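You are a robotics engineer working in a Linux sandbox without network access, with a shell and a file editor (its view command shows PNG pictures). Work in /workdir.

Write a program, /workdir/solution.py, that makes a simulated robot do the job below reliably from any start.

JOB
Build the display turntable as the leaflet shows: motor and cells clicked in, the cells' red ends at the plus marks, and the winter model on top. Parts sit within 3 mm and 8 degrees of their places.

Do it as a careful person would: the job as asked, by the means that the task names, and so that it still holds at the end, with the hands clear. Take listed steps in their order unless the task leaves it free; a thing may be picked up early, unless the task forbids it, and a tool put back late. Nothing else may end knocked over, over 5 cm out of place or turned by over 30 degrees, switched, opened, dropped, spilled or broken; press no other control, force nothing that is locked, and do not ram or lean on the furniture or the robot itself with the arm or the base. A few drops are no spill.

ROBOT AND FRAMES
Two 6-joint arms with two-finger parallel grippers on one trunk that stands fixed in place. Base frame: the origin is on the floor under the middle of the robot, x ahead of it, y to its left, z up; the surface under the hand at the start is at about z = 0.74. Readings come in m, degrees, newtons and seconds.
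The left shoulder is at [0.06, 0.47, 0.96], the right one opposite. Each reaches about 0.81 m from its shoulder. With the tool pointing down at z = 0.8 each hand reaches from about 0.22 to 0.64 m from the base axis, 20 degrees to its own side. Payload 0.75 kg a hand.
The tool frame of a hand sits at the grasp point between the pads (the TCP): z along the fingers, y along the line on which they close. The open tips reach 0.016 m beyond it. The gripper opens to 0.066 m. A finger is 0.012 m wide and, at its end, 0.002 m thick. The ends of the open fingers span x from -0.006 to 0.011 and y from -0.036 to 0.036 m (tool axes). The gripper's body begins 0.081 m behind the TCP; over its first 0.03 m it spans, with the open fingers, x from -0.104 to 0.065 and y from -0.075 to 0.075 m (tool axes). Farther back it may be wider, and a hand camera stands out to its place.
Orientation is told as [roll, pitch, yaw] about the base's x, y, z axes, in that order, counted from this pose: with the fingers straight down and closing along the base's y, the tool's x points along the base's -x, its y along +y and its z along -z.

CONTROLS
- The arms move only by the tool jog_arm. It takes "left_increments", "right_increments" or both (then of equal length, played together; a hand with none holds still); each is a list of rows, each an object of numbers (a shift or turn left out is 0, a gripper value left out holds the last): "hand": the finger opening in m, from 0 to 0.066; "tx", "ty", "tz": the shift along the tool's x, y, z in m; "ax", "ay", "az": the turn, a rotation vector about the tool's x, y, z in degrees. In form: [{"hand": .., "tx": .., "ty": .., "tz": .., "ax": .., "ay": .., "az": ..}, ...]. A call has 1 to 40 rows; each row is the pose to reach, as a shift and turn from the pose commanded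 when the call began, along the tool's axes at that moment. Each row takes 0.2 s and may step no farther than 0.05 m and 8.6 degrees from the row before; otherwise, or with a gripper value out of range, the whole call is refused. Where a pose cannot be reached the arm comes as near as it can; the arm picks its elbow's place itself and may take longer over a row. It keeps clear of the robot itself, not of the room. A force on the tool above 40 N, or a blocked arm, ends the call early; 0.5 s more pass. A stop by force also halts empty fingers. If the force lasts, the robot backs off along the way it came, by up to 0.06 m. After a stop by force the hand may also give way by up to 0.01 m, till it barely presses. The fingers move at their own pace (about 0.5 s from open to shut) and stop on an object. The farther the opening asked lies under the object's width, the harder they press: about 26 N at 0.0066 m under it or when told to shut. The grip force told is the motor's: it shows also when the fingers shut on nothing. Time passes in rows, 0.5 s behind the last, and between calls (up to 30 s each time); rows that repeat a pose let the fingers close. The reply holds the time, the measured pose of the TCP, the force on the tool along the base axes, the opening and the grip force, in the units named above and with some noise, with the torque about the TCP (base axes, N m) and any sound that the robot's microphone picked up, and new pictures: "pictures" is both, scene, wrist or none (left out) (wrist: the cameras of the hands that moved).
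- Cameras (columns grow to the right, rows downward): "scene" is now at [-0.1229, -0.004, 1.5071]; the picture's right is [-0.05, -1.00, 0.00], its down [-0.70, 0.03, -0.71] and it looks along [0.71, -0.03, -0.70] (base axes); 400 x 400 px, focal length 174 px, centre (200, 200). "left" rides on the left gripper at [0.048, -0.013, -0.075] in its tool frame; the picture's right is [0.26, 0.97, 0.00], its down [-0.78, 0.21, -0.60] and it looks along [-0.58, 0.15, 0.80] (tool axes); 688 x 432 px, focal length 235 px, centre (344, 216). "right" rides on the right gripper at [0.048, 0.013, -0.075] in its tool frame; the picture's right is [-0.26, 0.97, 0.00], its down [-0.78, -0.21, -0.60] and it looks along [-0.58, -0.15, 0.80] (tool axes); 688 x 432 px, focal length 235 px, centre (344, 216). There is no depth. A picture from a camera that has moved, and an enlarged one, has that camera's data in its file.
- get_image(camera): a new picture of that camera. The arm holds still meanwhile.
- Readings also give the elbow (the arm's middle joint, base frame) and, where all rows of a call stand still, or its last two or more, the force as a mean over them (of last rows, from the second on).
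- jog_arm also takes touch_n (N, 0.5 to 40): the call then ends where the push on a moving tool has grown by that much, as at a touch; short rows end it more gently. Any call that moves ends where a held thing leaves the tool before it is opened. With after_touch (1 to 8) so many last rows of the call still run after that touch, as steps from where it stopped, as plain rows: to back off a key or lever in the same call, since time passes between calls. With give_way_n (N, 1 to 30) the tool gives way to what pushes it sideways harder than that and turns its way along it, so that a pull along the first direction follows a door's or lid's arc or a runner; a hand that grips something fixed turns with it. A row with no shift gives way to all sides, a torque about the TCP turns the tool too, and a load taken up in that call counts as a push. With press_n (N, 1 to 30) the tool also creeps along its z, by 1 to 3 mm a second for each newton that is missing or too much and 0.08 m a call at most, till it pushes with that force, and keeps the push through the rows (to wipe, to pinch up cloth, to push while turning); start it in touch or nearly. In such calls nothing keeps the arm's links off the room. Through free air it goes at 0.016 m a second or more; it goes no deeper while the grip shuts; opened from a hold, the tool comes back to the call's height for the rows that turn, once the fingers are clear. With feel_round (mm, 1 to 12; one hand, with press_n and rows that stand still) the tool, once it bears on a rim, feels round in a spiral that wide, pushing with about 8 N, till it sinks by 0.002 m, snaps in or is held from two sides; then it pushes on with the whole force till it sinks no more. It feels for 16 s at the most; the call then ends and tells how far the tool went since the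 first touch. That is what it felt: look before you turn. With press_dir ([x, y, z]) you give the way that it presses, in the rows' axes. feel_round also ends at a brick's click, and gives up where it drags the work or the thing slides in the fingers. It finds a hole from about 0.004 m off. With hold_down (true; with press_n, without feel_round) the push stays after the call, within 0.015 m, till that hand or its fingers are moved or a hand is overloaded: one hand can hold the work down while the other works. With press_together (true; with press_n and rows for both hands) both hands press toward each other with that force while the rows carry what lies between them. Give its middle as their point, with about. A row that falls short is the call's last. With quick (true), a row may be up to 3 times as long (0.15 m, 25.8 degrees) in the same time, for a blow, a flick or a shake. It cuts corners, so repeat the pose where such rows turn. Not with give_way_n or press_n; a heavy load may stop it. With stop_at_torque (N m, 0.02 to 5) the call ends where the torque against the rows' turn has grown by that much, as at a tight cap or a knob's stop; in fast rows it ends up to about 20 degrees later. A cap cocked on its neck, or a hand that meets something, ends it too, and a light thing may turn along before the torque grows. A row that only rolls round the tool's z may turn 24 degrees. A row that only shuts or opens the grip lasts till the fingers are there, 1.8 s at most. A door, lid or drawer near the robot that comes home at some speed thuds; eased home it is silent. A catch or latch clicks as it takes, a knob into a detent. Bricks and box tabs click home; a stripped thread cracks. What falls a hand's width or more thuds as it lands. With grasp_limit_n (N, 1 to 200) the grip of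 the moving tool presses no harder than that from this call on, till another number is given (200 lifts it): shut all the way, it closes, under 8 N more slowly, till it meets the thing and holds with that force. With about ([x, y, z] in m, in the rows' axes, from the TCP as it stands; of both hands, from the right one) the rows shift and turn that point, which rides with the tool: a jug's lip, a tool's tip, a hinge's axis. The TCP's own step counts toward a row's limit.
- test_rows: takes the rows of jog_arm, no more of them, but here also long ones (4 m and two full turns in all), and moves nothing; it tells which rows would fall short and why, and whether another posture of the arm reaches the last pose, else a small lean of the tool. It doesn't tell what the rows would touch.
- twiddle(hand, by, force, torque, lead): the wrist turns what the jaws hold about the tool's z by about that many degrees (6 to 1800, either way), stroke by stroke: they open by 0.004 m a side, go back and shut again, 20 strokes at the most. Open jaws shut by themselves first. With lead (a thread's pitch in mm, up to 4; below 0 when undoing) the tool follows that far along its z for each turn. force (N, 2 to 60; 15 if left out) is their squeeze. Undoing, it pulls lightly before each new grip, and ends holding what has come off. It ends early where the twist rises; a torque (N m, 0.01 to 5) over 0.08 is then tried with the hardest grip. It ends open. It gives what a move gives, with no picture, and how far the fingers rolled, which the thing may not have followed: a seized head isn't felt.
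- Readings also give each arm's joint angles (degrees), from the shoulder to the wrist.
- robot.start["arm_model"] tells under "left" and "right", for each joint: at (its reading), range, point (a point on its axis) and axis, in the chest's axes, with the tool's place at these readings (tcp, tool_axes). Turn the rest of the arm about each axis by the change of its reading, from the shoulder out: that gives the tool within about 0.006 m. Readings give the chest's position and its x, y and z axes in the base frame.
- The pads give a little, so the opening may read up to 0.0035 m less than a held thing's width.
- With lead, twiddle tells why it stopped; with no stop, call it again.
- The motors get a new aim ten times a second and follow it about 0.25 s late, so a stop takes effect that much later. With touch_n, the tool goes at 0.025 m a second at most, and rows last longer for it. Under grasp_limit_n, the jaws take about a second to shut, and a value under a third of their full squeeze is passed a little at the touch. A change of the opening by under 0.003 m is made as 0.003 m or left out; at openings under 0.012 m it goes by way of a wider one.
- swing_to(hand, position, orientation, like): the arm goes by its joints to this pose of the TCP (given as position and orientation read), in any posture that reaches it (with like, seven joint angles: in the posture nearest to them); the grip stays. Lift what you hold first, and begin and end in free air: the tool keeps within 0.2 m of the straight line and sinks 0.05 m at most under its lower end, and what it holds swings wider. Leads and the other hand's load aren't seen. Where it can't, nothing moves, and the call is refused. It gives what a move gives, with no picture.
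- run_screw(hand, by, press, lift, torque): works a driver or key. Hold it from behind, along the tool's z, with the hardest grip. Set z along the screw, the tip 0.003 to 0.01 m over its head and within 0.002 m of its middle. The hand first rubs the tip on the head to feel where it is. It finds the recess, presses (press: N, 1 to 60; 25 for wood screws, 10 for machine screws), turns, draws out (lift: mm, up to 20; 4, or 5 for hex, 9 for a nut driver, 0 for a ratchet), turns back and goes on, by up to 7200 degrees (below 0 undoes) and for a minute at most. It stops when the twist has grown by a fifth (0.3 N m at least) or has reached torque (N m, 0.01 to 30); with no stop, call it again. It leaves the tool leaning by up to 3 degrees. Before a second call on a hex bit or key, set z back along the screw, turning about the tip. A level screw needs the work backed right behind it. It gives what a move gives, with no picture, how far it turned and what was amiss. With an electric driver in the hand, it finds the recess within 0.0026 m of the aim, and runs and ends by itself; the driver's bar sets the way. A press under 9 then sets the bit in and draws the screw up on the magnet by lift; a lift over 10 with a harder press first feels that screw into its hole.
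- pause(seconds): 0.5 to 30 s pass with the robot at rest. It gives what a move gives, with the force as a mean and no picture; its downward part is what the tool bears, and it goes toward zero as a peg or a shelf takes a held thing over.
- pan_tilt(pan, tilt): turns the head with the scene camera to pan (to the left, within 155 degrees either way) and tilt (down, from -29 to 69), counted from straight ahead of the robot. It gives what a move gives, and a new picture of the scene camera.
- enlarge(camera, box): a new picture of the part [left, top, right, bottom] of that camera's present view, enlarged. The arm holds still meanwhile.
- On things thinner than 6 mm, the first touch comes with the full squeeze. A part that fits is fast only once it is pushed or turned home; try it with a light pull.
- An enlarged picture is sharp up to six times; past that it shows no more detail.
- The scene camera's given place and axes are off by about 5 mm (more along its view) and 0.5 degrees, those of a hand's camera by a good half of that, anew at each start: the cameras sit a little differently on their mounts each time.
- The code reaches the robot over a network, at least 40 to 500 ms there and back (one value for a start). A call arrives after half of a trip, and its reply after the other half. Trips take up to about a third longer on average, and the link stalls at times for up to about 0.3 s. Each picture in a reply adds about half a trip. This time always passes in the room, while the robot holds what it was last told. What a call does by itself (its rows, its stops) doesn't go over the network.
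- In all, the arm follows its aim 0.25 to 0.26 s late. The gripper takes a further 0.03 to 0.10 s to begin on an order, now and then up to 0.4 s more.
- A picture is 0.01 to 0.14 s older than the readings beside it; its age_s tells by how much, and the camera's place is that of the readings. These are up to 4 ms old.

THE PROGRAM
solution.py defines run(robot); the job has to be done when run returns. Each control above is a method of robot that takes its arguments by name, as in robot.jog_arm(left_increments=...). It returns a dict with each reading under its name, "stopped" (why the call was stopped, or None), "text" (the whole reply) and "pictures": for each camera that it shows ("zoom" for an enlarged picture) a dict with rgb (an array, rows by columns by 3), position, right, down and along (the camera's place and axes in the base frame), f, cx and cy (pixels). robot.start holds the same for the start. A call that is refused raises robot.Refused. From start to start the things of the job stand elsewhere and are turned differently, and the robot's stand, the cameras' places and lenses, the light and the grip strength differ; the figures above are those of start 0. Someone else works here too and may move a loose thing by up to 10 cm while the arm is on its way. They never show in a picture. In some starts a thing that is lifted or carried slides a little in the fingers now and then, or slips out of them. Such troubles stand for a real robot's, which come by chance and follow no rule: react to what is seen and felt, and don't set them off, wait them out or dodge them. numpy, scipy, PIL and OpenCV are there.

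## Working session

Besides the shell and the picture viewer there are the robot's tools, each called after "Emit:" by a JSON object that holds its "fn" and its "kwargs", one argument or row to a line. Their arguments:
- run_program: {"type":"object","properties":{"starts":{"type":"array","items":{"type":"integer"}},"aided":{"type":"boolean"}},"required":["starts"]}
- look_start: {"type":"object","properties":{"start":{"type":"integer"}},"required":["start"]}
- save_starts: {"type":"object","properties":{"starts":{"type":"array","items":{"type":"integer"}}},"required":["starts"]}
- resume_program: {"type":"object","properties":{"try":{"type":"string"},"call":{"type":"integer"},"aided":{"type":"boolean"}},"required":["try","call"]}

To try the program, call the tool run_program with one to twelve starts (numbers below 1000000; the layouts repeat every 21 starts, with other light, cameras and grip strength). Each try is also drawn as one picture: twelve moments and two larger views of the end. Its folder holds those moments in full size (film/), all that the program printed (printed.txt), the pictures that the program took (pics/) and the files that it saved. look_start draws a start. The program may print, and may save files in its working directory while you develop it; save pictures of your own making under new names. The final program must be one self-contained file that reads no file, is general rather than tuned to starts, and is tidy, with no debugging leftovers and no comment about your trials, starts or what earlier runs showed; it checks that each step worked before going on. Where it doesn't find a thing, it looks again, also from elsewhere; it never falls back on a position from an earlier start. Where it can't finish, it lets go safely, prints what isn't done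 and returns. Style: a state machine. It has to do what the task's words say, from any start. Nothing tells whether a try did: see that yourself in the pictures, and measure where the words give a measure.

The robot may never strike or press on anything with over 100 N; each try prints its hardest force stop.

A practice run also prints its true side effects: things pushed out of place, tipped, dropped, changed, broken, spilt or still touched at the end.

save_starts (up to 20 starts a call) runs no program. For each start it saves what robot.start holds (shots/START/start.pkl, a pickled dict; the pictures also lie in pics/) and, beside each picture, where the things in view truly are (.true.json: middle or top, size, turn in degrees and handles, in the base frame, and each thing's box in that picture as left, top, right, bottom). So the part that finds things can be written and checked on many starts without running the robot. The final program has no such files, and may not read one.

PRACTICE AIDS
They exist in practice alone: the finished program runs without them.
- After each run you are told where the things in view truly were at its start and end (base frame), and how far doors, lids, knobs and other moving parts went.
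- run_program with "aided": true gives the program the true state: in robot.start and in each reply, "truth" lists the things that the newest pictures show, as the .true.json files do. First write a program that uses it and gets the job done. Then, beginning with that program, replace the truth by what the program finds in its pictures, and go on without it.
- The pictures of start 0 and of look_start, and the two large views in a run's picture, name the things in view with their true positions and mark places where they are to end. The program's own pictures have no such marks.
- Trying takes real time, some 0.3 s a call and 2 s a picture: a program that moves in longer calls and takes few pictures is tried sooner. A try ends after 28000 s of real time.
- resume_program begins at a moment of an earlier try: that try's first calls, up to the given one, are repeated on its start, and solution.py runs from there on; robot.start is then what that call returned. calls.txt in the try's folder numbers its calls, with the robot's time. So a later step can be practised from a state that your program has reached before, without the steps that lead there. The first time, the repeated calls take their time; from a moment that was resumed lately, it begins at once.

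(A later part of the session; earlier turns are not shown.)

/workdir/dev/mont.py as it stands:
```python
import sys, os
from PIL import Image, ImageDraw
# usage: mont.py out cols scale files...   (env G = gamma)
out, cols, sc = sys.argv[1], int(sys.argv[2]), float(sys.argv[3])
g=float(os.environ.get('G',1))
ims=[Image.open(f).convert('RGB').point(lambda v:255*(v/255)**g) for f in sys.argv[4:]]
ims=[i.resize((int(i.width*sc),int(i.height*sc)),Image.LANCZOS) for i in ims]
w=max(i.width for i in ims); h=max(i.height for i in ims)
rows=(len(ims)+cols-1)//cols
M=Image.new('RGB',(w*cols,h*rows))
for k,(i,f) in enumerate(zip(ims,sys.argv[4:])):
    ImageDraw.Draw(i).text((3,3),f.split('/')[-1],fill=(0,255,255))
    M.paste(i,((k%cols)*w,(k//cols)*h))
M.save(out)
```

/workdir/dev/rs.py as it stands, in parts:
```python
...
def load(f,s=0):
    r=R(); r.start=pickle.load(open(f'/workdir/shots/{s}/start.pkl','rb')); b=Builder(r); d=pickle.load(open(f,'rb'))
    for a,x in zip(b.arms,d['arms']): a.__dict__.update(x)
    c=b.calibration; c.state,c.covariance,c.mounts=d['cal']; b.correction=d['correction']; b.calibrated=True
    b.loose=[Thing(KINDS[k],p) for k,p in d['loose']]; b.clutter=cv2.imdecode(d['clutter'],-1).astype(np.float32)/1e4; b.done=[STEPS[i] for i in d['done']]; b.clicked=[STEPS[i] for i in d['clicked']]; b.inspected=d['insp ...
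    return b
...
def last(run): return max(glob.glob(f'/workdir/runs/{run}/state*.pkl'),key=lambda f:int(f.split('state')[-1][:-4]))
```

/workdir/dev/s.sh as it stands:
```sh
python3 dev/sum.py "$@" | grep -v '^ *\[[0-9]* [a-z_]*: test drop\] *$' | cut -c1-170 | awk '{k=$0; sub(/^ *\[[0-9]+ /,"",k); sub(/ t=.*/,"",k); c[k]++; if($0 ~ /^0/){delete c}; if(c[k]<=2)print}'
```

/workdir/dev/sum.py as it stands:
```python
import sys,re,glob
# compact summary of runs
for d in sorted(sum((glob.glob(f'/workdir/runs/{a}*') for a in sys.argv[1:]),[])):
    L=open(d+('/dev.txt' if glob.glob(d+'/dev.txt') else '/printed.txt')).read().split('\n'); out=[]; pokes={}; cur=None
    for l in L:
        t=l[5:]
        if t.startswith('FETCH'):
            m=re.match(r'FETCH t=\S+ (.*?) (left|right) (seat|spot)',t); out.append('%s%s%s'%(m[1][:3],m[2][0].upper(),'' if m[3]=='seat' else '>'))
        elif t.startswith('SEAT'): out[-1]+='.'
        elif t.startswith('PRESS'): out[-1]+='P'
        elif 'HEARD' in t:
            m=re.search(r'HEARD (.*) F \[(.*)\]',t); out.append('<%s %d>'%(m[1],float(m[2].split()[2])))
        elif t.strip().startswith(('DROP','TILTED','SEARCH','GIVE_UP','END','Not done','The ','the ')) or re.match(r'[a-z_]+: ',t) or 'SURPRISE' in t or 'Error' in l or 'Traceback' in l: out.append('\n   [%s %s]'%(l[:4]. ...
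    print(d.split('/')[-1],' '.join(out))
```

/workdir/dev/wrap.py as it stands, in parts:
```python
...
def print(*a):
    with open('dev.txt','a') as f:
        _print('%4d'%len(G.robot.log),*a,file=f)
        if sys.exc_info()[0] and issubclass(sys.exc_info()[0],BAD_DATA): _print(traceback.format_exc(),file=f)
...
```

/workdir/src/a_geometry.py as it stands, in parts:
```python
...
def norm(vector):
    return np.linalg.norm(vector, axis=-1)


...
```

Emit:
{"fn": "run_program", "kwargs": {
  "starts": [500,501,502,504,505,506,507,508,509,510,511,512],
  "aided": true
}}

```text
start 500: the program ran to its end; ended at 673 s after 450 calls; force stops 0; side effects: none; picture: runs/035_start500/film.png
truly, at the start (base frame, m): turntable base middle [0.543, -0.027, 0.768], turned -90.0 degrees; small gear middle [0.384, 0.367, 0.746], turned 32.0 degrees; large gear middle [0.639, 0.417, 0.746], turned -23.0 degrees; orange roller middle [0.581, 0.122, 0.749], turned -175.0 degrees; orange roller middle [0.46, 0.117, 0.749], turned 102.0 degrees; turntable platter middle [0.365, -0.271, 0.758], turned -63.0 degrees; mounted winter model middle [0.576, -0.24, 0.766], turned -174.0 degrees; small motor middle [0.499, 0.165, 0.752], turned -170.0 degrees; green cell middle [0.551, 0.373, 0.747], turned 95.0 degrees; green cell middle [0.408, 0.181, 0.747], turned 111.0 degrees; cell rest middle [0.496, 0.285, 0.745], turned -90.0 degrees; roller rest middle [0.606, 0.285, 0.744], turned -90.0 degrees
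truly, at the end (base frame, m): turntable base middle [0.33, 0.026, 0.768], turned -92.0 degrees; large gear middle [0.331, 0.026, 0.772], turned -84.0 degrees; orange roller middle [0.293, -0.035, 0.775], turned 58.0 degrees; turntable platter middle [0.331, 0.027, 0.784], turned -35.0 degrees; mounted winter model middle [0.316, 0.027, 0.813], turned -93.0 degrees; green cell middle [0.301, 0.027, 0.757], turned -93.0 degrees; green cell middle [0.271, 0.029, 0.757], turned -92.0 degrees; model tool chest middle [0.221, 0.69, 0.748], turned -80.0 degrees; turret shell middle [0.306, 0.708, 0.752], turned -84.0 degrees; cell rest middle [0.496, 0.285, 0.745], turned -90.0 degrees; model gun middle [0.388, 0.787, 0.746], turned -87.0 degrees

start 501: the program ran to its end; ended at 842 s after 550 calls; force stops 0; side effects: none; picture: runs/035_start501/film.png
truly, at the start (base frame, m): turntable base middle [0.556, 0.002, 0.768], turned -83.0 degrees; small gear middle [0.423, 0.355, 0.746], turned 169.0 degrees; large gear middle [0.298, 0.001, 0.746], turned 151.0 degrees; orange roller middle [0.564, 0.219, 0.749], turned 35.0 degrees; orange roller middle [0.698, 0.324, 0.749], turned -171.0 degrees; turntable platter middle [0.522, -0.225, 0.758], turned 5.0 degrees; mounted winter model middle [0.543, -0.466, 0.766], turned -148.0 degrees; small motor middle [0.332, 0.143, 0.752], turned 134.0 degrees; green cell middle [0.412, 0.287, 0.747], turned 64.0 degrees; green cell middle [0.587, 0.296, 0.751], turned 0.0 degrees; cell rest middle [0.496, 0.285, 0.745], turned -90.0 degrees; roller rest middle [0.623, 0.32, 0.744], turned -89.0 degrees
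truly, at the end (base frame, m): turntable base middle [0.343, 0.038, 0.768], turned -140.0 degrees; small gear middle [0.391, 0.033, 0.772], turned 135.0 degrees; large gear middle [0.344, 0.037, 0.772], turned 162.0 degrees; orange roller middle [0.392, -0.018, 0.775], turned -49.0 degrees; orange roller middle [0.274, 0.024, 0.775], turned -169.0 degrees; orange roller middle [0.368, 0.104, 0.775], turned 71.0 degrees; turntable platter middle [0.344, 0.037, 0.784], turned 31.0 degrees; mounted winter model middle [0.335, 0.049, 0.813], turned -140.0 degrees; small motor middle [0.409, 0.049, 0.76], turned -170.0 degrees; green cell middle [0.325, 0.059, 0.757], turned -140.0 degrees; green cell middle [0.305, 0.082, 0.757], turned -140.0 degrees; model fuel can middle [0.291, 0.62, 0.751], turned -75.0 degrees; model tool chest middle [0.221, 0.69, 0.748], turned -80.0 degrees; turret shell middle [0.306, 0.708, 0.752], turned -84.0 degrees; model aerial middle [0.466, 0.63, 0.776], turned -90.0 degrees; cell rest middle [0.496, 0.285, 0.745], turned -90.0 degrees

start 502: the program ran to its end; ended at 1016 s after 758 calls; force stops 0; side effects: none; picture: runs/035_start502/film.png
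truly, at the start (base frame, m): turntable base middle [0.449, 0.013, 0.768], turned 156.0 degrees; small gear middle [0.699, 0.379, 0.746], turned 84.0 degrees; large gear middle [0.638, 0.149, 0.746], turned 126.0 degrees; orange roller middle [0.417, 0.343, 0.749], turned 25.0 degrees; orange roller middle [0.678, 0.279, 0.749], turned -95.0 degrees; orange roller middle [0.623, 0.437, 0.749], turned 13.0 degrees; turntable platter middle [0.442, -0.271, 0.758], turned -122.0 degrees; mounted winter model middle [0.532, -0.515, 0.766], turned -179.0 degrees; small motor middle [0.552, 0.186, 0.752], turned 43.0 degrees; green cell middle [0.38, 0.262, 0.747], turned -49.0 degrees; green cell middle [0.498, 0.184, 0.747], turned -56.0 degrees; cell rest middle [0.496, 0.285, 0.745], turned -90.0 degrees; roller rest middle [0.606, 0.285, 0.744], turned -90.0 degrees
truly, at the end (base frame, m): turntable base middle [0.349, 0.04, 0.768], turned 158.0 degrees; small gear middle [0.367, -0.004, 0.772], turned -67.0 degrees; large gear middle [0.348, 0.04, 0.772], turned 18.0 degrees; orange roller middle [0.322, -0.028, 0.775], turned -112.0 degrees; orange roller middle [0.304, 0.095, 0.775], turned 128.0 degrees; orange roller middle [0.42, 0.05, 0.775], turned 8.0 degrees; turntable platter middle [0.348, 0.04, 0.784], turned -158.0 degrees; mounted winter model middle [0.354, 0.054, 0.813], turned 158.0 degrees; small motor middle [0.389, -0.013, 0.76], turned 23.0 degrees; green cell middle [0.37, 0.095, 0.757], turned 158.0 degrees; green cell middle [0.359, 0.067, 0.757], turned 159.0 degrees; model tool chest middle [0.221, 0.69, 0.748], turned -80.0 degrees; turret shell middle [0.306, 0.708, 0.752], turned -84.0 degrees; model aerial middle [0.466, 0.63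, 0.776], turned -90.0 degrees; cell rest middle [0.496, 0.285, 0.745], turned -90.0 degrees; model gun middle [0.388, 0.787, 0.746], turned -87.0 degrees

start 504: the program ran to its end; ended at 771 s after 536 calls; force stops 0; side effects: none; picture: runs/035_start504/film.png
truly, at the start (base frame, m): turntable base middle [0.557, 0.032, 0.768], turned -91.0 degrees; small gear middle [0.569, 0.177, 0.746], turned 102.0 degrees; large gear middle [0.676, 0.297, 0.746], turned -86.0 degrees; orange roller middle [0.42, 0.108, 0.749], turned 151.0 degrees; orange roller middle [0.609, 0.417, 0.749], turned -160.0 degrees; turntable platter middle [0.447, -0.248, 0.758], turned 16.0 degrees; mounted winter model middle [0.46, -0.432, 0.766], turned -118.0 degrees; small motor middle [0.377, 0.027, 0.752], turned -135.0 degrees; green cell middle [0.459, 0.186, 0.747], turned -166.0 degrees; green cell middle [0.36, 0.119, 0.747], turned 4.0 degrees; cell rest middle [0.496, 0.285, 0.745], turned -90.0 degrees; roller rest middle [0.606, 0.285, 0.744], turned -90.0 degrees
truly, at the end (base frame, m): turntable base middle [0.361, 0.043, 0.768], turned -38.0 degrees; large gear middle [0.362, 0.044, 0.772], turned -125.0 degrees; orange roller middle [0.39, -0.023, 0.775], turned 112.0 degrees; turntable platter middle [0.363, 0.044, 0.784], turned -22.0 degrees; mounted winter model middle [0.354, 0.032, 0.813], turned -38.0 degrees; green cell middle [0.325, -0.004, 0.757], turned -37.0 degrees; green cell middle [0.344, 0.02, 0.757], turned -38.0 degrees; model tool chest middle [0.221, 0.69, 0.748], turned -80.0 degrees; turret shell middle [0.306, 0.708, 0.752], turned -84.0 degrees; cell rest middle [0.496, 0.285, 0.745], turned -90.0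 degrees

start 505: the program ran to its end; ended at 739 s after 554 calls; force stops 0; side effects: none; picture: runs/035_start505/film.png
truly, at the start (base frame, m): turntable base middle [0.551, -0.082, 0.768], turned -16.0 degrees; small gear middle [0.374, 0.084, 0.746], turned 125.0 degrees; large gear middle [0.64, 0.153, 0.746], turned -20.0 degrees; orange roller middle [0.345, 0.253, 0.749], turned 35.0 degrees; orange roller middle [0.699, 0.432, 0.749], turned 78.0 degrees; orange roller middle [0.489, 0.16, 0.749], turned 101.0 degrees; turntable platter middle [0.581, -0.308, 0.758], turned 179.0 degrees; mounted winter model middle [0.582, -0.489, 0.766], turned 11.0 degrees; small motor middle [0.46, 0.066, 0.752], turned -93.0 degrees; green cell middle [0.463, 0.222, 0.751], turned 18.0 degrees; green cell middle [0.354, 0.159, 0.747], turned -46.0 degrees; cell rest middle [0.507, 0.255, 0.745], turned -81.0 degrees; roller rest middle [0.606, 0.285, 0.744], turned -90.0 degrees
truly, at the end (base frame, m): turntable base middle [0.348, 0.016, 0.768], turned -46.0 degrees; large gear middle [0.349, 0.016, 0.772], turned 130.0 degrees; orange roller middle [0.366, -0.054, 0.775], turned 104.0 degrees; turntable platter middle [0.349, 0.017, 0.784], turned -136.0 degrees; mounted winter model middle [0.338, 0.007, 0.813], turned -47.0 degrees; green cell middle [0.305, -0.025, 0.757], turned -46.0 degrees; green cell middle [0.327, -0.004, 0.757], turned -46.0 degrees; model tool chest middle [0.221, 0.69, 0.748], turned -80.0 degrees; turret shell middle [0.306, 0.708, 0.752], turned -84.0 degrees; model gun middle [0.388, 0.787, 0.746], turned -87.0 degrees; cell rest middle [0.507, 0.254, 0.745], turned -81.0 degrees

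start 506: the program ran to its end; ended at 804 s after 545 calls; force stops 0; side effects: none; picture: runs/035_start506/film.png
truly, at the start (base frame, m): turntable base middle [0.481, -0.016, 0.768], turned -87.0 degrees; small gear middle [0.633, -0.052, 0.746], turned -156.0 degrees; large gear middle [0.642, 0.138, 0.746], turned -73.0 degrees; orange roller middle [0.647, 0.404, 0.749], turned -66.0 degrees; orange roller middle [0.544, 0.141, 0.749], turned -58.0 degrees; orange roller middle [0.679, 0.301, 0.749], turned -7.0 degrees; turntable platter middle [0.581, -0.259, 0.758], turned -69.0 degrees; mounted winter model middle [0.377, -0.504, 0.766], turned -89.0 degrees; small motor middle [0.499, 0.133, 0.752], turned 76.0 degrees; green cell middle [0.558, 0.306, 0.747], turned -134.0 degrees; green cell middle [0.401, 0.139, 0.747], turned -31.0 degrees; cell rest middle [0.497, 0.318, 0.745], turned -105.0 degrees
truly, at the end (base frame, m): turntable base middle [0.34, 0.033, 0.768], turned -105.0 degrees; large gear middle [0.342, 0.033, 0.772], turned 0.0 degrees; orange roller middle [0.291, -0.018, 0.775], turned -135.0 degrees; turntable platter middle [0.341, 0.034, 0.784], turned -23.0 degrees; mounted winter model middle [0.327, 0.038, 0.813], turned -106.0 degrees; green cell middle [0.283, 0.048, 0.757], turned -105.0 degrees; green cell middle [0.312, 0.041, 0.757], turned -105.0 degrees; model tool chest middle [0.221, 0.69, 0.748], turned -80.0 degrees; turret shell middle [0.306, 0.708, 0.752], turned -84.0 degrees; cell rest middle [0.497, 0.318, 0.745], turned -105.0 degrees; model gun middle [0.388, 0.787, 0.746], turned -87.0 degrees

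start 507: the program ran to its end; ended at 1005 s after 592 calls; force stops 0; side effects: none; picture: runs/035_start507/film.png
truly, at the start (base frame, m): turntable base middle [0.591, -0.004, 0.768], turned -4.0 degrees; small gear middle [0.467, -0.143, 0.746], turned -119.0 degrees; large gear middle [0.42, 0.001, 0.746], turned -15.0 degrees; orange roller middle [0.736, 0.324, 0.749], turned 124.0 degrees; turntable platter middle [0.418, -0.292, 0.758], turned 174.0 degrees; mounted winter model middle [0.606, -0.353, 0.766], turned 9.0 degrees; small motor middle [0.379, 0.131, 0.752], turned 122.0 degrees; green cell middle [0.386, 0.385, 0.747], turned 8.0 degrees; green cell middle [0.334, 0.261, 0.747], turned -84.0 degrees; turret shell middle [0.306, 0.708, 0.752], turned -84.0 degrees; model tool chest middle [0.221, 0.69, 0.748], turned -80.0 degrees; model gun middle [0.388, 0.787, 0.746], turned -87.0 degrees; model fuel can middle [0.291, 0.62, 0.751], turned -75.0 degrees; armoured car chassis middle [0.351, 1.03, 0.772], turned -90.0 degrees
truly, at the end (base frame, m): turntable base middle [0.329, 0.042, 0.768], turned -16.0 degrees; large gear middle [0.33, 0.043, 0.772], turned -15.0 degrees; orange roller middle [0.38, -0.008, 0.775], turned -46.0 degrees; turntable platter middle [0.33, 0.044, 0.784], turned -67.0 degrees; mounted winter model middle [0.326, 0.029, 0.813], turned -16.0 degrees; green cell middle [0.322, 0.014, 0.757], turned -16.0 degrees; green cell middle [0.314, -0.014, 0.757], turned -16.0 degrees; model fuel can middle [0.291, 0.62, 0.751], turned -75.0 degrees; model tool chest middle [0.221, 0.69, 0.748], turned -80.0 degrees; turret shell middle [0.306, 0.708, 0.752], turned -84.0 degrees;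 model aerial middle [0.466, 0.63, 0.776], turned -90.0 degrees; cell rest middle [0.496, 0.285, 0.745], turned -90.0 degrees

start 508: the program ran to its end; ended at 695 s after 492 calls; force stops 0; side effects: none; picture: runs/035_start508/film.png
truly, at the start (base frame, m): turntable base middle [0.468, -0.015, 0.768], turned -93.0 degrees; small gear middle [0.308, 0.149, 0.746], turned 175.0 degrees; large gear middle [0.569, 0.156, 0.746], turned -113.0 degrees; orange roller middle [0.527, 0.371, 0.749], turned -109.0 degrees; orange roller middle [0.554, 0.302, 0.749], turned -84.0 degrees; orange roller middle [0.681, 0.179, 0.749], turned -161.0 degrees; turntable platter middle [0.577, -0.265, 0.758], turned 166.0 degrees; mounted winter model middle [0.371, -0.353, 0.766], turned 89.0 degrees; small motor middle [0.433, 0.155, 0.752], turned -20.0 degrees; green cell middle [0.442, 0.292, 0.75], turned -4.0 degrees; green cell middle [0.475, 0.207, 0.747], turned -146.0 degrees; cell rest middle [0.496, 0.285, 0.745], turned -90.0 degrees; roller rest middle [0.606, 0.285, 0.744], turned -90.0 degrees
truly, at the end (base frame, m): turntable base middle [0.327, 0.034, 0.768], turned -94.0 degrees; large gear middle [0.328, 0.034, 0.772], turned -130.0 degrees; orange roller middle [0.289, -0.027, 0.775], turned -124.0 degrees; turntable platter middle [0.329, 0.034, 0.784], turned -153.0 degrees; mounted winter model middle [0.314, 0.036, 0.813], turned -94.0 degrees; green cell middle [0.299, 0.036, 0.758], turned -94.0 degrees; green cell middle [0.269, 0.037, 0.757], turned -94.0 degrees; model tool chest middle [0.221, 0.69, 0.748], turned -80.0 degrees; turret shell middle [0.306, 0.708, 0.752], turned -84.0 degrees; cell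 rest middle [0.496, 0.285, 0.745], turned -90.0 degrees; model gun middle [0.388, 0.787, 0.746], turned -87.0 degrees

start 509: the program ran to its end; ended at 710 s after 506 calls; force stops 0; side effects: none; picture: runs/035_start509/film.png
truly, at the start (base frame, m): turntable base middle [0.59, -0.032, 0.768], turned 99.0 degrees; small gear middle [0.727, 0.234, 0.746], turned 118.0 degrees; large gear middle [0.443, 0.405, 0.746], turned -104.0 degrees; orange roller middle [0.473, 0.369, 0.749], turned 49.0 degrees; orange roller middle [0.533, 0.132, 0.749], turned -127.0 degrees; orange roller middle [0.705, 0.384, 0.749], turned -154.0 degrees; turntable platter middle [0.546, -0.261, 0.758], turned -84.0 degrees; mounted winter model middle [0.58, -0.441, 0.766], turned 61.0 degrees; small motor middle [0.439, 0.122, 0.752], turned -35.0 degrees; green cell middle [0.535, 0.233, 0.753], turned 176.0 degrees; green cell middle [0.411, 0.233, 0.747], turned -64.0 degrees; cell rest middle [0.51, 0.234, 0.745], turned -90.0 degrees; roller rest middle [0.606, 0.285, 0.744], turned -90.0 degrees
truly, at the end (base frame, m): turntable base middle [0.32, 0.021, 0.768], turned 86.0 degrees; small gear middle [0.283, -0.01, 0.772], turned 144.0 degrees; large gear middle [0.319, 0.021, 0.772], turned -153.0 degrees; orange roller middle [0.247, 0.026, 0.775], turned -4.0 degrees; orange roller middle [0.351, -0.044, 0.775], turned 116.0 degrees; orange roller middle [0.359, 0.08, 0.775], turned -124.0 degrees; turntable platter middle [0.319, 0.021, 0.784], turned -58.0 degrees; mounted winter model middle [0.334, 0.02, 0.813], turned 85.0 degrees; small motor middle [0.282, -0.034, 0.76], turned -84.0 degrees; green cell middle [0.379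, 0.017, 0.757], turned 86.0 degrees; green cell middle [0.349, 0.019, 0.757], turned 86.0 degrees; model tool chest middle [0.221, 0.69, 0.748], turned -80.0 degrees; turret shell middle [0.306, 0.708, 0.752], turned -84.0 degrees; model gun middle [0.388, 0.787, 0.746], turned -87.0 degrees

start 510: the program ran to its end; ended at 836 s after 539 calls; force stops 0; side effects: none; picture: runs/035_start510/film.png
truly, at the start (base frame, m): turntable base middle [0.495, -0.035, 0.768], turned -88.0 degrees; small gear middle [0.711, 0.28, 0.746], turned -90.0 degrees; large gear middle [0.386, 0.277, 0.746], turned 85.0 degrees; orange roller middle [0.662, 0.351, 0.749], turned 121.0 degrees; orange roller middle [0.393, 0.173, 0.749], turned -127.0 degrees; orange roller middle [0.621, 0.176, 0.749], turned -35.0 degrees; turntable platter middle [0.392, -0.28, 0.758], turned -177.0 degrees; mounted winter model middle [0.624, -0.405, 0.766], turned -106.0 degrees; green cell middle [0.54, 0.295, 0.752], turned -170.0 degrees; green cell middle [0.509, 0.208, 0.747], turned 173.0 degrees; cell rest middle [0.501, 0.305, 0.745], turned -96.0 degrees; roller rest middle [0.606, 0.285, 0.744], turned -90.0 degrees
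truly, at the end (base frame, m): turntable base middle [0.333, 0.029, 0.768], turned -98.0 degrees; large gear middle [0.335, 0.029, 0.772], turned 63.0 degrees; orange roller middle [0.29, -0.028, 0.775], turned -128.0 degrees; turntable platter middle [0.335, 0.03, 0.784], turned 130.0 degrees; mounted winter model middle [0.319, 0.032, 0.813], turned -98.0 degrees; green cell middle [0.275, 0.037, 0.757], turned -98.0 degrees; green cell middle [0.305, 0.033, 0.757], turned -98.0 degrees; model tool chest middle [0.221, 0.69, 0.748], turned -80.0 degrees; turret shell middle [0.306, 0.708, 0.752], turned -84.0 degrees; cell rest middle [0.501, 0.305, 0.745], turned -96.0 degrees; model gun middle [0.388, 0.787, 0.746], turned -87.0 degrees

start 511: the program ran to its end; ended at 743 s after 541 calls; force stops 0; side effects: none; picture: runs/035_start511/film.png
truly, at the start (base frame, m): turntable base middle [0.375, -0.073, 0.768], turned 96.0 degrees; small gear middle [0.512, -0.105, 0.746], turned -170.0 degrees; large gear middle [0.659, 0.179, 0.746], turned 0.0 degrees; orange roller middle [0.544, -0.047, 0.749], turned 174.0 degrees; orange roller middle [0.285, 0.147, 0.749], turned 62.0 degrees; orange roller middle [0.434, 0.162, 0.749], turned -68.0 degrees; turntable platter middle [0.59, -0.264, 0.758], turned -178.0 degrees; mounted winter model middle [0.567, -0.473, 0.766], turned 3.0 degrees; small motor middle [0.58, 0.157, 0.752], turned -82.0 degrees; green cell middle [0.398, 0.402, 0.747], turned -147.0 degrees; green cell middle [0.443, 0.277, 0.747], turned -105.0 degrees; cell rest middle [0.511, 0.291, 0.745], turned -76.0 degrees; roller rest middle [0.606, 0.285, 0.744], turned -90.0 degrees
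truly, at the end (base frame, m): turntable base middle [0.332, 0.032, 0.768], turned 113.0 degrees; small gear middle [0.313, -0.011, 0.772], turned -153.0 degrees; large gear middle [0.33, 0.032, 0.772], turned 66.0 degrees; orange roller middle [0.34, 0.104, 0.775], turned -97.0 degrees; orange roller middle [0.388, -0.012, 0.775], turned 143.0 degrees; turntable platter middle [0.331, 0.032, 0.784], turned -141.0 degrees; mounted winter model middle [0.345, 0.038, 0.813], turned 112.0 degrees; small motor middle [0.322, -0.034, 0.76], turned -120.0 degrees; green cell middle [0.358, 0.043, 0.757], turned 113.0 degrees; green cell middle [0.386, 0.055, 0.757], turned 112.0 degrees; model tool chest middle [0.221, 0.69, 0.748], turned -80.0 degrees; turret shell middle [0.306, 0.708, 0.752], turned -84.0 degrees; cell rest middle [0.511, 0.291, 0.745], turned -76.0 degrees

start 512: the program ran to its end; ended at 1064 s after 651 calls; force stops 0; side effects: none; picture: runs/035_start512/film.png
truly, at the start (base frame, m): turntable base middle [0.545, -0.035, 0.768], turned -174.0 degrees; small gear middle [0.463, 0.206, 0.746], turned -141.0 degrees; large gear middle [0.63, 0.136, 0.746], turned 149.0 degrees; orange roller middle [0.733, 0.31, 0.749], turned -149.0 degrees; orange roller middle [0.657, 0.412, 0.749], turned 57.0 degrees; turntable platter middle [0.528, -0.269, 0.758], turned -16.0 degrees; mounted winter model middle [0.593, -0.45, 0.766], turned 76.0 degrees; small motor middle [0.472, 0.109, 0.752], turned 1.0 degrees; green cell middle [0.396, 0.232, 0.747], turned -31.0 degrees; cell rest middle [0.546, 0.285, 0.745], turned -90.0 degrees; roller rest middle [0.656, 0.285, 0.744], turned -90.0 degrees
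truly, at the end (base frame, m): turntable base middle [0.342, 0.029, 0.768], turned 156.0 degrees; small gear middle [0.358, -0.016, 0.772], turned -163.0 degrees; large gear middle [0.342, 0.027, 0.772], turned -132.0 degrees; orange roller middle [0.3, 0.086, 0.775], turned -54.0 degrees; orange roller middle [0.312, -0.039, 0.775], turned 66.0 degrees; orange roller middle [0.413, 0.035, 0.775], turned 6.0 degrees; turntable platter middle [0.341, 0.028, 0.784], turned 35.0 degrees; mounted winter model middle [0.348, 0.042, 0.813], turned 156.0 degrees; small motor middle [0.38, -0.026, 0.76], turned -8.0 degrees; green cell middle [0.354, 0.055, 0.757], turned 156.0 degrees; green cell middle [0.366, 0.083, 0.758], turned 156.0 degrees; model tool chest middle [0.271, 0.69, 0.748], turned -80.0 degrees; turret shell middle [0.356, 0.708, 0.752], turned -84.0 degrees; model aerial middle [0.516, 0.63, 0.776], turned -90.0 degrees
```

```bash
cd /workdir; sh dev/s.sh 035 2>&1 | head -80; cat > dev/ev.py <<'E'
# last truth seen of each seat, relative to the base, from an aided log
import sys,glob,pickle,numpy as np
SEATS={'green cell':[(0,-30,757),(0,-60,757)],'small motor':[(-57.23,33.23,760)],'large gear':[(0,0,772)],'small gear':[(-33.23,33.23,772)],
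'orange roller':[(72*np.cos(a),72*np.sin(a),775) for a in np.radians((90,210,330))],'turntable platter':[(0,0,784)],'mounted winter model':[(0,-15,813)]}
for d in sorted(glob.glob('/workdir/runs/%s*'%sys.argv[1])):
    log=pickle.load(open(d+'/log.pkl','rb')); last={}
    for i,(n,k,r) in enumerate(log):
        t=r.get('truth') or []
        b=[x for x in t if x['name']=='turntable base']
        if not b: continue
        b=b[0]; a=np.radians(b['yaw']); R=np.array([[np.cos(a),np.sin(a)],[-np.sin(a),np.cos(a)]])
        for x in t:
            for j,s in enumerate(SEATS.get(x['name'],[])):
                p=np.r_[R@(np.array(x['centre'])-b['centre'])[:2],x['centre'][2]]*1e3
                if np.linalg.norm(p-s)<15: last[x['name'],j]=(i,np.linalg.norm(p-s))
    print(d[-8:],len(last),'worst %.1f'%max(v[1] for v in last.values()),' '.join('%.1f'%v[1] for v in last.values()))
E
python3 dev/ev.py 033; python3 dev/ev.py 034; python3 dev/ev.py 035
```

```text
035_start500 basR> celL. <snap 13> celL. <snap 7> motL. <snap 19> larL. smaL. rolL 
   [257 fetch: the roller is not where it was seen] rolL. rolL. rolL. plaR. modR. 
   [450 END done 10 real 698]
035_start501 larL> motL> basR> celL. <snap 5> celL> celL. <snap 9> motL. <snap 17> larL. smaL. rolL.. rolL. rolL. plaR. modR. 
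   [550 END done 10 real 870]
035_start502 basL> 
   [67 drag: the base is not where it was] basL> celL. <snap 7> celL. <snap 5> motL..P <snap 17> larL> larL.. smaL........... 
   [450 seat: the small gear does not go into its seat] smaL.. rolL... rolL. rolL> rolL. plaR.. modR. 
   [758 END done 10 real 1123]
035_start504 celL> rolL> motL> basL> 
   [132 drag: the left arm did not arrive: stopped in row 23 (left hand): the held thing left the tool; the commanded] celL. <snap 8> celL. <snap 12> motL. <snap 19> larL
   [536 END done 10 real 778]
035_start505 smaL> motL> basR> celL. <snap 11> celL. <snap 11> motL. <snap 17> larL> larL. smaL.. rolL. rolL. rolL> rolL. plaR. modR. 
   [554 END done 10 real 802]
035_start506 celL> basR> celL. <snap 17> celL. <snap 12> motL. <snap 20> larL> larL.. smaR> smaR. rolL. rolL. rolL. plaR. modR. 
   [545 END done 10 real 856]
035_start507 larL> motL> basR> celL. <snap 16> celL. <snap 17> motL. <snap 17> larL. smaR.. rolL. rolL> rolL. rolL> rolL. plaR. modR. 
   [592 END done 10 real 984]
035_start508 smaL> basR> celL. <snap 9> celL. <snap 11> motL. <snap 19> larL. smaL. rolL. rolL. rolL> rolL. plaR. modR. 
   [492 END done 10 real 721]
035_start509 basR> celL. <snap 5> celL> celL. <snap 7> motL. <snap 18> larL. smaL> smaL. rolL. rolL. rolL. plaR. modR. 
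   [506 END done 10 real 746]
035_start510 basR> celL. <snap 11> celL. <snap 6> motL. <snap 19> larL. smaL> smaL. rolL. rolL 
   [362 base left 0.66 239 mm[-0.59 0.36 -4.12] deg[6.4 1.3 -0.5] SURPRISE] 
   [365 base left 0.75 220 mm[-0.61 0.99 -6.47] deg[9.2 4.4 -0.4] SURPRISE] 
   [365 base left 0.75 220 mm[0.00 0.00 -6.47] deg[9.2 4.4 0.4] SURPRISE] 
   [373 line_up: the base is not where it was] rolL. rolL. plaR. modR. 
   [539 END done 10 real 864]
035_start511 basR> celL. <snap 7> celL. <snap 13> motL. <snap 18> larL> larL. smaR........ rolL. rolL.... rolR. plaR. modR. 
   [541 END done 10 real 839]
035_start512 motL> basR> celL. <snap 11> celL. <snap 7> motL 
   [190 base left 0.91 633 mm[3.45 -4.60 0.24] deg[-0.1 0.1 -1.0] SURPRISE]. <snap 17> larL> larL. smaL. rolL. rolL. rolL> rolL... plaR 
   [495 grasp: the platter is not where it was seen] plaR. 
   [559 the platter does not sit in its seat] plaL. modR. 
   [651 END done 10 real 1087]
start399 10 worst 2.2 1.0 1.4 1.2 1.0 2.1 1.6 1.9 1.5 2.2 2.2
start400 10 worst 2.0 1.0 1.3 1.4 1.0 0.6 1.0 1.4 1.0 1.4 2.0
start401 10 worst 1.7 0.7 1.5 1.1 1.0 1.5 1.7 1.0 1.4 1.4 1.2
start402 10 worst 2.2 1.4 1.8 1.4 1.0 0.7 0.6 1.3 1.3 2.2 1.3
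start403 10 worst 1.6 1.4 0.9 0.9 1.0 0.6 1.2 1.6 1.4 1.0 1.0
start404 10 worst 2.7 1.6 1.9 2.4 2.0 2.7 2.4 1.4 1.4 2.0 1.3
start405 10 worst 2.5 1.4 2.1 1.8 2.0 1.6 1.9 2.1 2.5 2.0 1.7
start406 10 worst 2.4 1.1 1.0 1.9 1.0 1.4 2.4 1.1 0.1 1.4 1.2
start407 10 worst 1.6 1.3 1.2 0.9 1.0 0.6 1.2 1.6 0.7 1.0 1.0
start408 10 worst 3.0 2.4 1.9 1.7 1.4 1.4 1.9 1.2 3.0 1.0 1.4
start409 10 worst 2.1 1.0 1.3 1.8 1.4 1.7 1.6 2.1 1.2 1.4 1.2
start411 10 worst 1.4 0.7 0.6 0.9 1.4 0.7 0.7 0.8 1.1 0.0 0.8
start410 10 worst 2.2 2.0 2.0 1.1 1.0 1.9 2.2 1.1 2.0 1.4 1.4
start412 10 worst 1.4 1.0 0.8 0.9 1.4 1.0 0.4 0.5 0.3 1.0 0.7
start413 10 worst 2.1 2.1 1.5 1.7 1.4 2.0 1.6 1.8 1.4 1.4 0.4
start414 10 worst 1.5 1.5 0.9 1.4 1.0 1.5 1.1 0.5 1.4 1.0 0.7
start415 10 worst 2.1 1.6 1.9 1.5 1.0 2.1 1.3 1.4 1.3 1.4 1.1
start416 10 worst 2.1 0.9 0.9 1.0 1.0 1.3 1.8 2.1 0.9 1.0 0.8
start417 10 worst 1.9 1.3 1.8 0.7 0.0 1.5 1.8 1.1 1.9 1.0 1.2
start418 10 worst 1.5 1.0 1.1 1.3 1.0 1.4 1.5 0.8 0.9 0.0 0.5
start420 10 worst 2.5 1.7 2.0 1.6 2.2 2.5 2.4 1.8 2.3 2.2 2.4
start421 10 worst 2.2 1.6 2.0 0.9 1.4 0.8 1.3 1.3 2.2 2.2 2.2
start422 10 worst 2.1 1.4 1.5 1.8 1.4 1.2 1.2 2.1 1.3 1.0 1.7
start423 10 worst 2.2 0.9 1.8 0.8 2.0 1.5 1.8 0.8 1.4 2.2 1.8
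start500 10 worst 1.6 1.0 1.3 0.8 1.0 1.6 1.2 0.9 1.2 1.4 1.1
start501 10 worst 2.8 2.4 2.0 0.9 1.4 1.5 2.8 1.7 2.4 1.4 1.7
start502 10 worst 1.9 1.5 1.6 1.0 1.0 0.8 1.2 0.3 1.9 1.0 0.6
start504 10 worst 2.4 1.6 1.0 1.7 1.4 1.8 2.1 1.6 2.2 2.2 2.4
start505 10 worst 1.6 1.0 0.7 1.1 1.0 1.0 0.2 0.3 0.6 1.4 1.6
start506 10 worst 2.0 1.0 1.1 1.1 2.0 0.6 1.5 1.7 1.9 1.4 1.9
start507 10 worst 2.3 1.5 2.3 1.5 1.4 1.2 1.8 1.7 2.0 2.2 1.8
start508 10 worst 2.6 2.2 2.2 0.9 1.0 1.7 2.2 1.7 2.6 2.0 2.2
start509 10 worst 1.5 0.9 0.9 0.9 1.0 1.5 1.2 0.6 1.4 1.0 1.0
start510 10 worst 2.7 1.7 1.5 1.5 2.0 1.6 2.7 2.0 1.4 2.2 1.2
start511 10 worst 2.7 1.8 1.3 1.8 2.0 1.5 2.7 1.6 0.9 1.0 0.8
start512 10 worst 2.3 1.4 1.4 1.6 2.0 1.4 2.3 1.6 1.3 1.4 0.7
```

```bash
cd /workdir; awk '$1>=335 && $1<=392' runs/035_start510/dev.txt | cut -c1-210; echo; awk '$1>=485 && $1<=600' runs/035_start512/dev.txt | cut -c1-210; ls runs/035_start510 | grep "^o.*_3[5-7]"
```

```text
 338     sink mm[0.92 -1.23 -0.33] deg[-0.5 -0.3 0.1] F [-8.  12.  10.2] | -0.1,0.0,12.7/2 0.7,-0.8,8.4/1 0.0,0.0,5.7/1 0.5,-1.4,3.9/1 0.6,-1.5,3.8/7 0.8,-1.1,-0.2/7 0.8,-1.1,-0.2/7 0.9,-1.2,-0.3/10
 341 CHECK t=550/551
 343     base left 0.93 497 mm[0.45 -0.19 -0.05] deg[0.1 0.0 -0.0] 
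 344     sits roller True 0.83 mm[0.45 0.29 0.08] deg[0.1 0.0 -0.1]
 344 FETCH t=552/554 roller left seat cost 5.7 pitch 16 [670.7 362.8 749.6 | -0.0 -0.0 -62.3]
 346     loose roller 0.74 0.84 0.88 mm[-11.09 1.85 -5.67] deg[0.0 0.0 4.5] z 3.8 tilt 0
 348     loose roller 0.64 0.80 0.80 0.77 0.81 0.81 mm[0.30 -0.21 1.89] deg[0.0 0.0 -0.1] z 5.6 tilt 0
 352     sink mm[-1.51 0.01 4.55] deg[-0.2 0.2 0.0] F [-7.6  0.9  0.4] | 3
 354     sink mm[0.87 -0.23 -0.22] deg[-0.0 -0.5 0.0] F [-3.3 -0.3  2.5] | 2
 356 CARRY t=574/569
 361     held roller 0.92 0.93 mm[2.00 0.08 -0.51] deg[0.0 -0.0 -0.1] gap 16.6
 362     base left 0.66 239 mm[-0.59 0.36 -4.12] deg[6.4 1.3 -0.5] SURPRISE
 364     held roller 0.92 0.91 mm[-0.14 0.03 0.24] deg[0.0 0.0 -0.0] gap 16.6
 365     base left 0.75 220 mm[-0.61 0.99 -6.47] deg[9.2 4.4 -0.4] SURPRISE
 365     base left 0.75 220 mm[0.00 0.00 -6.47] deg[9.2 4.4 0.4] SURPRISE
 367     held roller 0.88 0.89 mm[-0.10 0.03 0.22] deg[0.0 0.0 -0.0] gap 16.6
 368     base left 0.91 188 mm[0.71 -1.18 -0.11] deg[0.3 0.0 0.7] 
 368 CARRY t=597/601
 372     held roller 0.92 0.92 mm[0.07 0.02 -0.18] deg[0.0 -0.1 -0.0] gap 16.6
 373 line_up: the base is not where it was
 373 RECOVER t=602/609
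 374 SET_DOWN t=607/612
 386     sink mm[4.31 -0.08 -3.30] deg[0.1 -1.2 -0.1] F [-5.6  0.6 14.2] | 9
 389 FETCH t=629/633 roller left seat cost 1.6 pitch 0 [580.0 410.0 749.2 | 0.0 0.0 165.0]
 391     loose roller 0.81 0.88 0.87 mm[4.68 0.12 -4.27] deg[-0.0 -0.0 -0.4] z 4.8 tilt 0

 485     sits small gear True 0.94 mm[-0.14 0.32 0.01] deg[0.0 -0.2 0.5]
 486     sits roller True 0.63 mm[-0.29 0.58 -0.14] deg[0.1 -0.0 -0.1]
 487     sits roller True 0.93 mm[-0.61 -0.02 0.04] deg[0.0 -0.0 0.0]
 488     sits roller False 0.00 mm[-0.00 -0.00 0.00] deg[0.0 0.0 0.0]
 490     base right 0.91 665 mm[-0.16 -0.28 0.20] deg[0.1 -0.1 0.0] 
 491     sits roller True 0.96 mm[-0.45 0.48 0.04] deg[-0.0 -0.0 -0.2]
 491 FETCH t=800/792 platter right seat cost 0.9 pitch 0 [526.0 -265.1 740.3 | 0.0 0.1 -0.0]
 493     loose platter 0.97 1.00 1.00 mm[-2.91 -0.61 1.28] deg[0.1 -0.3 -0.0] z 0.9 tilt 0
 495     loose platter 0.04 0.05 0.05 0.02 0.03 0.04 mm[0.00 0.00 0.00] deg[0.0 0.0 0.0] z 0.9 tilt 0
 495 grasp: the platter is not where it was seen
 495 RECOVER t=811/800
 499 SURVEY t=818/804
 508     platter 1.00 model 0.90
 508 FETCH t=821/822 platter right seat cost 0.9 pitch 0 [582.8 -292.6 740.8 | -0.0 0.1 -0.0]
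 510     loose platter 1.00 1.00 1.00 mm[-2.05 -3.50 0.60] deg[0.1 -0.2 -0.0] z 0.6 tilt 0
 512     loose platter 0.86 1.00 1.00 mm[0.23 -0.05 0.18] deg[0.0 -0.0 0.0] z 0.8 tilt 0
 515     sink mm[-0.43 -0.34 6.93] deg[-0.9 -0.2 0.1] F [-3.7 -1.8  1.9] | 2
 520     sink mm[-0.90 -0.23 -1.89] deg[-0.9 -0.3 0.1] F [-4.8 -0.7  0.4] | 5
 524 CARRY t=860/844
 528     held platter 0.99 0.99 mm[-0.63 0.25 0.21] deg[-1.2 -0.2 0.0] gap 35.6
 531 SEAT t=872/858 platter 0 [0. 0. 0.] [61. 55. 46.  0. 77. -6.]
 546     sink mm[-0.94 -0.44 3.72] deg[-0.3 1.2 0.1] F [-0.4 -0.2 15.1] | 1.9,2.2,23.2/0 0.2,0.1,20.2/-1 0.2,-0.3,18.1/0 0.5,0.5,15.3/0 0.3,0.3,14.6/6 0.2,0.3,14.6/4 0.2,0.3,14.5/6 0.3,1.7,13.7/7 -0.5,-0.6,6.9/
 549 CHECK t=895/908
 551     sits platter False 1.00 mm[0.22 2.53 4.74] deg[6.6 0.0 -1.8]
 553     sits platter False 0.67 mm[-0.86 1.87 3.91] deg[6.0 -0.4 -2.0]
 555     sits platter False 1.00 mm[-0.10 2.21 4.53] deg[6.7 -0.2 0.4]
 557     sits platter False 1.00 mm[0.08 1.99 4.58] deg[6.6 0.0 0.7]
 559     sits platter False 1.00 mm[-0.16 2.07 4.78] deg[6.7 -0.2 -0.5]
 559 the platter does not sit in its seat
 559 FETCH t=920/926 platter left seat cost 0.2 pitch 0 [334.5 30.9 766.8 | 0.0 0.0 156.0]
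 563     loose platter 0.27 0.31 0.51 0.42 0.48 1.00 mm[-0.44 -1.80 4.37] deg[-6.2 2.8 0.0] z 30.4 tilt 7
 564     sits platter False 1.00 mm[-0.31 1.88 4.37] deg[6.8 -0.2 0.9]
 566     loose platter 0.27 0.27 0.44 1.00 1.00 1.00 mm[-0.25 -0.16 0.18] deg[-0.0 0.0 -0.0] z 30.5 tilt 7
 574     sink mm[-0.19 0.11 5.64] deg[-0.4 0.5 -0.3] F [-1.1  1.9  1.5] | 7
 578     sink mm[0.19 -2.17 -0.04] deg[-0.9 0.5 -0.0] F [ 1.2 -1.1  1.9] | 4
 582 CARRY t=962/957
 586     held platter 1.00 0.99 mm[0.41 0.21 0.30] deg[-0.8 -0.3 -0.0] gap 35.4
 587 SEAT t=968/964 platter 0 [0. 0. 0.] [57. 41. 70.  3. 66.  3.]
o028_361_heldroller.jpg
o029_362_base.jpg
o030_364_heldroller.jpg
o031_365_base.jpg
o032_365_base.jpg
o033_367_heldroller.jpg
o034_372_heldroller.jpg
o035_373_nobase.jpg
```

```bash
cd /workdir; awk '$1>=325 && $1<=400' runs/035_start502/dev.txt | cut -c1-190;  ls runs/035_start502 | grep "^o.*_3[4-7]"
```

```text
 325     sink mm[-1.62 0.81 1.84] deg[0.7 1.0 -0.1] F [-3.9  5.7 12.8] | -0.1,2.2,32.7/1 -2.0,1.2,27.2/1 -1.7,1.0,23.2/3 -1.7,1.2,21.0/3 -1.9,1.6,17.2/0 -1.9,1.7,12.1/1 -1.9,1.2,8.7/3 -1.8,1
 328 CHECK t=533/528
 330     base left 0.94 636 mm[0.41 -0.20 -0.36] deg[0.0 0.1 -0.0] 
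 331     sits large gear True 0.82 mm[0.35 -0.37 0.69] deg[-0.0 -0.0 0.0]
 331 FETCH t=535/531 small gear left seat cost 7.0 pitch -16 [699.1 379.1 739.2 | -0.0 0.0 -0.0]
 334     loose small gear 0.83 0.85 0.86 mm[-2.30 4.79 -0.70] deg[0.0 0.0 -0.0] z -1.3 tilt 0
 338     loose small gear 0.81 0.82 0.82 mm[-0.78 0.06 1.67] deg[-0.0 0.0 0.0] z 0.4 tilt 0
 340     sink mm[-2.00 -0.81 2.03] deg[1.0 0.3 0.3] F [12.6 -1.1 -3.4] | 1
 341     sink mm[-0.38 -0.46 -1.09] deg[1.1 -0.2 0.3] F [-7.8  2.3  3.7] | 1
 343 CARRY t=551/543
 348     held small gear 0.89 0.89 mm[1.18 -0.01 -0.78] deg[0.0 0.9 -0.0] gap 12.6
 349     base left 0.95 611 mm[-0.24 -0.07 -0.11] deg[0.1 0.1 0.0] 
 350 SEAT t=561/556 small gear 0 [0. 0. 0.] [58. 42. 77. -3. 45.  9.]
 355     sink mm[0.48 -0.75 14.82] deg[-0.7 1.0 -0.4] F [-3.4  5.9 12.1] | -0.1,0.6,17.8/0 0.3,0.0,15.5/5 0.3,-0.0,15.4/5 0.7,-0.6,15.0/8 0.5,-0.8,14.8/12
 357     held small gear 0.70 0.86 mm[1.32 -0.06 -1.51] deg[0.0 5.9 -0.0] gap 12.7
 358     base left 0.93 627 mm[0.16 -0.10 0.01] deg[0.1 0.0 -0.0] 
 360     held small gear 0.80 0.83 mm[0.06 -0.06 -0.51] deg[0.1 0.2 -0.0] gap 12.7
 361     base left 0.93 640 mm[-0.00 -0.04 0.01] deg[0.1 0.0 0.0] 
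 361 SEAT t=569/571 small gear 1 [ 0.13 -0.11 -0.18] [58. 39. 83. -5. 35. 11.]
 367     sink mm[0.98 -1.25 16.99] deg[-0.3 -0.1 0.1] F [-2.7  5.2  9.1] | -1.8,2.1,17.9/1 0.9,-1.7,17.9/1 1.0,-1.2,17.1/6 1.0,-1.2,17.1/4 1.0,-1.2,17.1/6 1.0,-1.3,17.0/9
 369     held small gear 0.80 0.83 mm[0.12 -0.05 -0.13] deg[0.1 0.3 -0.0] gap 12.7
 370     base left 0.92 653 mm[-0.14 -0.04 -0.10] deg[0.1 0.0 0.1] 
 370 SEAT t=577/583 small gear 2 [-0.59  0.47  0.81] [58. 39. 83. -5. 34. 11.]
 373     sink mm[-0.19 -0.81 15.59] deg[-0.3 0.3 0.0] F [-5.8  9.3  9.2] | -1.2,2.7,15.5/0 -0.9,-0.1,15.6/7 -0.2,-0.8,15.6/9
 375     held small gear 0.78 0.83 mm[0.26 -0.05 0.11] deg[0.0 0.5 -0.0] gap 12.7
 376     base left 0.93 630 mm[0.48 -0.76 -0.15] deg[0.1 0.0 0.2] 
 376 SEAT t=581/590 small gear 3 [-0.26  1.23  1.  ] [58. 39. 84. -5. 34. 11.]
 380     sink mm[-0.34 -0.98 15.70] deg[0.3 -0.0 0.0] F [-5.8  8.6 10. ] | -0.2,-0.5,17.9/1 -0.2,-0.4,16.0/4 -0.2,-0.6,15.9/7 -0.3,-1.0,15.7/10
 382     held small gear 0.82 0.87 mm[0.13 0.02 0.10] deg[0.1 0.8 -0.0] gap 12.7
 383     base left 0.94 634 mm[0.26 -0.92 0.09] deg[0.1 0.0 0.2] 
 384 SEAT t=589/602 small gear 4 [-1.96  0.48  1.18] [58. 39. 84. -5. 34. 11.]
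 390     sink mm[0.42 0.12 14.34] deg[0.6 1.2 -0.2] F [-6.   9.2 11.2] | 0.2,-1.3,20.6/1 0.3,-1.4,19.3/1 -1.7,1.9,15.1/1 0.3,0.4,14.4/7 0.3,0.2,14.4/9 0.4,0.1,14.3/11
 392     held small gear 0.82 0.88 mm[0.11 0.01 -0.09] deg[0.1 0.7 -0.0] gap 12.7
 393     base left 0.94 634 mm[0.38 -0.71 -0.24] deg[0.1 0.0 0.1] 
 395 SEAT t=599/616 small gear 5 [ 0.4  -0.14  1.05] [58. 39. 84. -5. 33. 11.]
 400     sink mm[1.29 -3.02 15.64] deg[0.2 0.4 0.2] F [-2.3  4.2 10.4] | -1.1,0.3,17.8/1 -0.8,0.2,15.6/9 -0.7,-0.1,15.6/9 1.1,-2.9,15.6/6 1.3,-3.0,15.6/10
o023_348_heldsmallgear.jpg
o024_357_heldsmallgear.jpg
o025_360_heldsmallgear.jpg
o026_369_heldsmallgear.jpg
o027_375_heldsmallgear.jpg
```

```bash
cd /workdir; python3 dev/mont.py /tmp/m.png 2 1 runs/035_start510/o029_362_base.jpg runs/035_start510/o035_373_nobase.jpg runs/035_start502/o023_348_heldsmallgear.jpg runs/035_start502/o026_369_heldsmallgear.jpg
```

```text
(no output)
```

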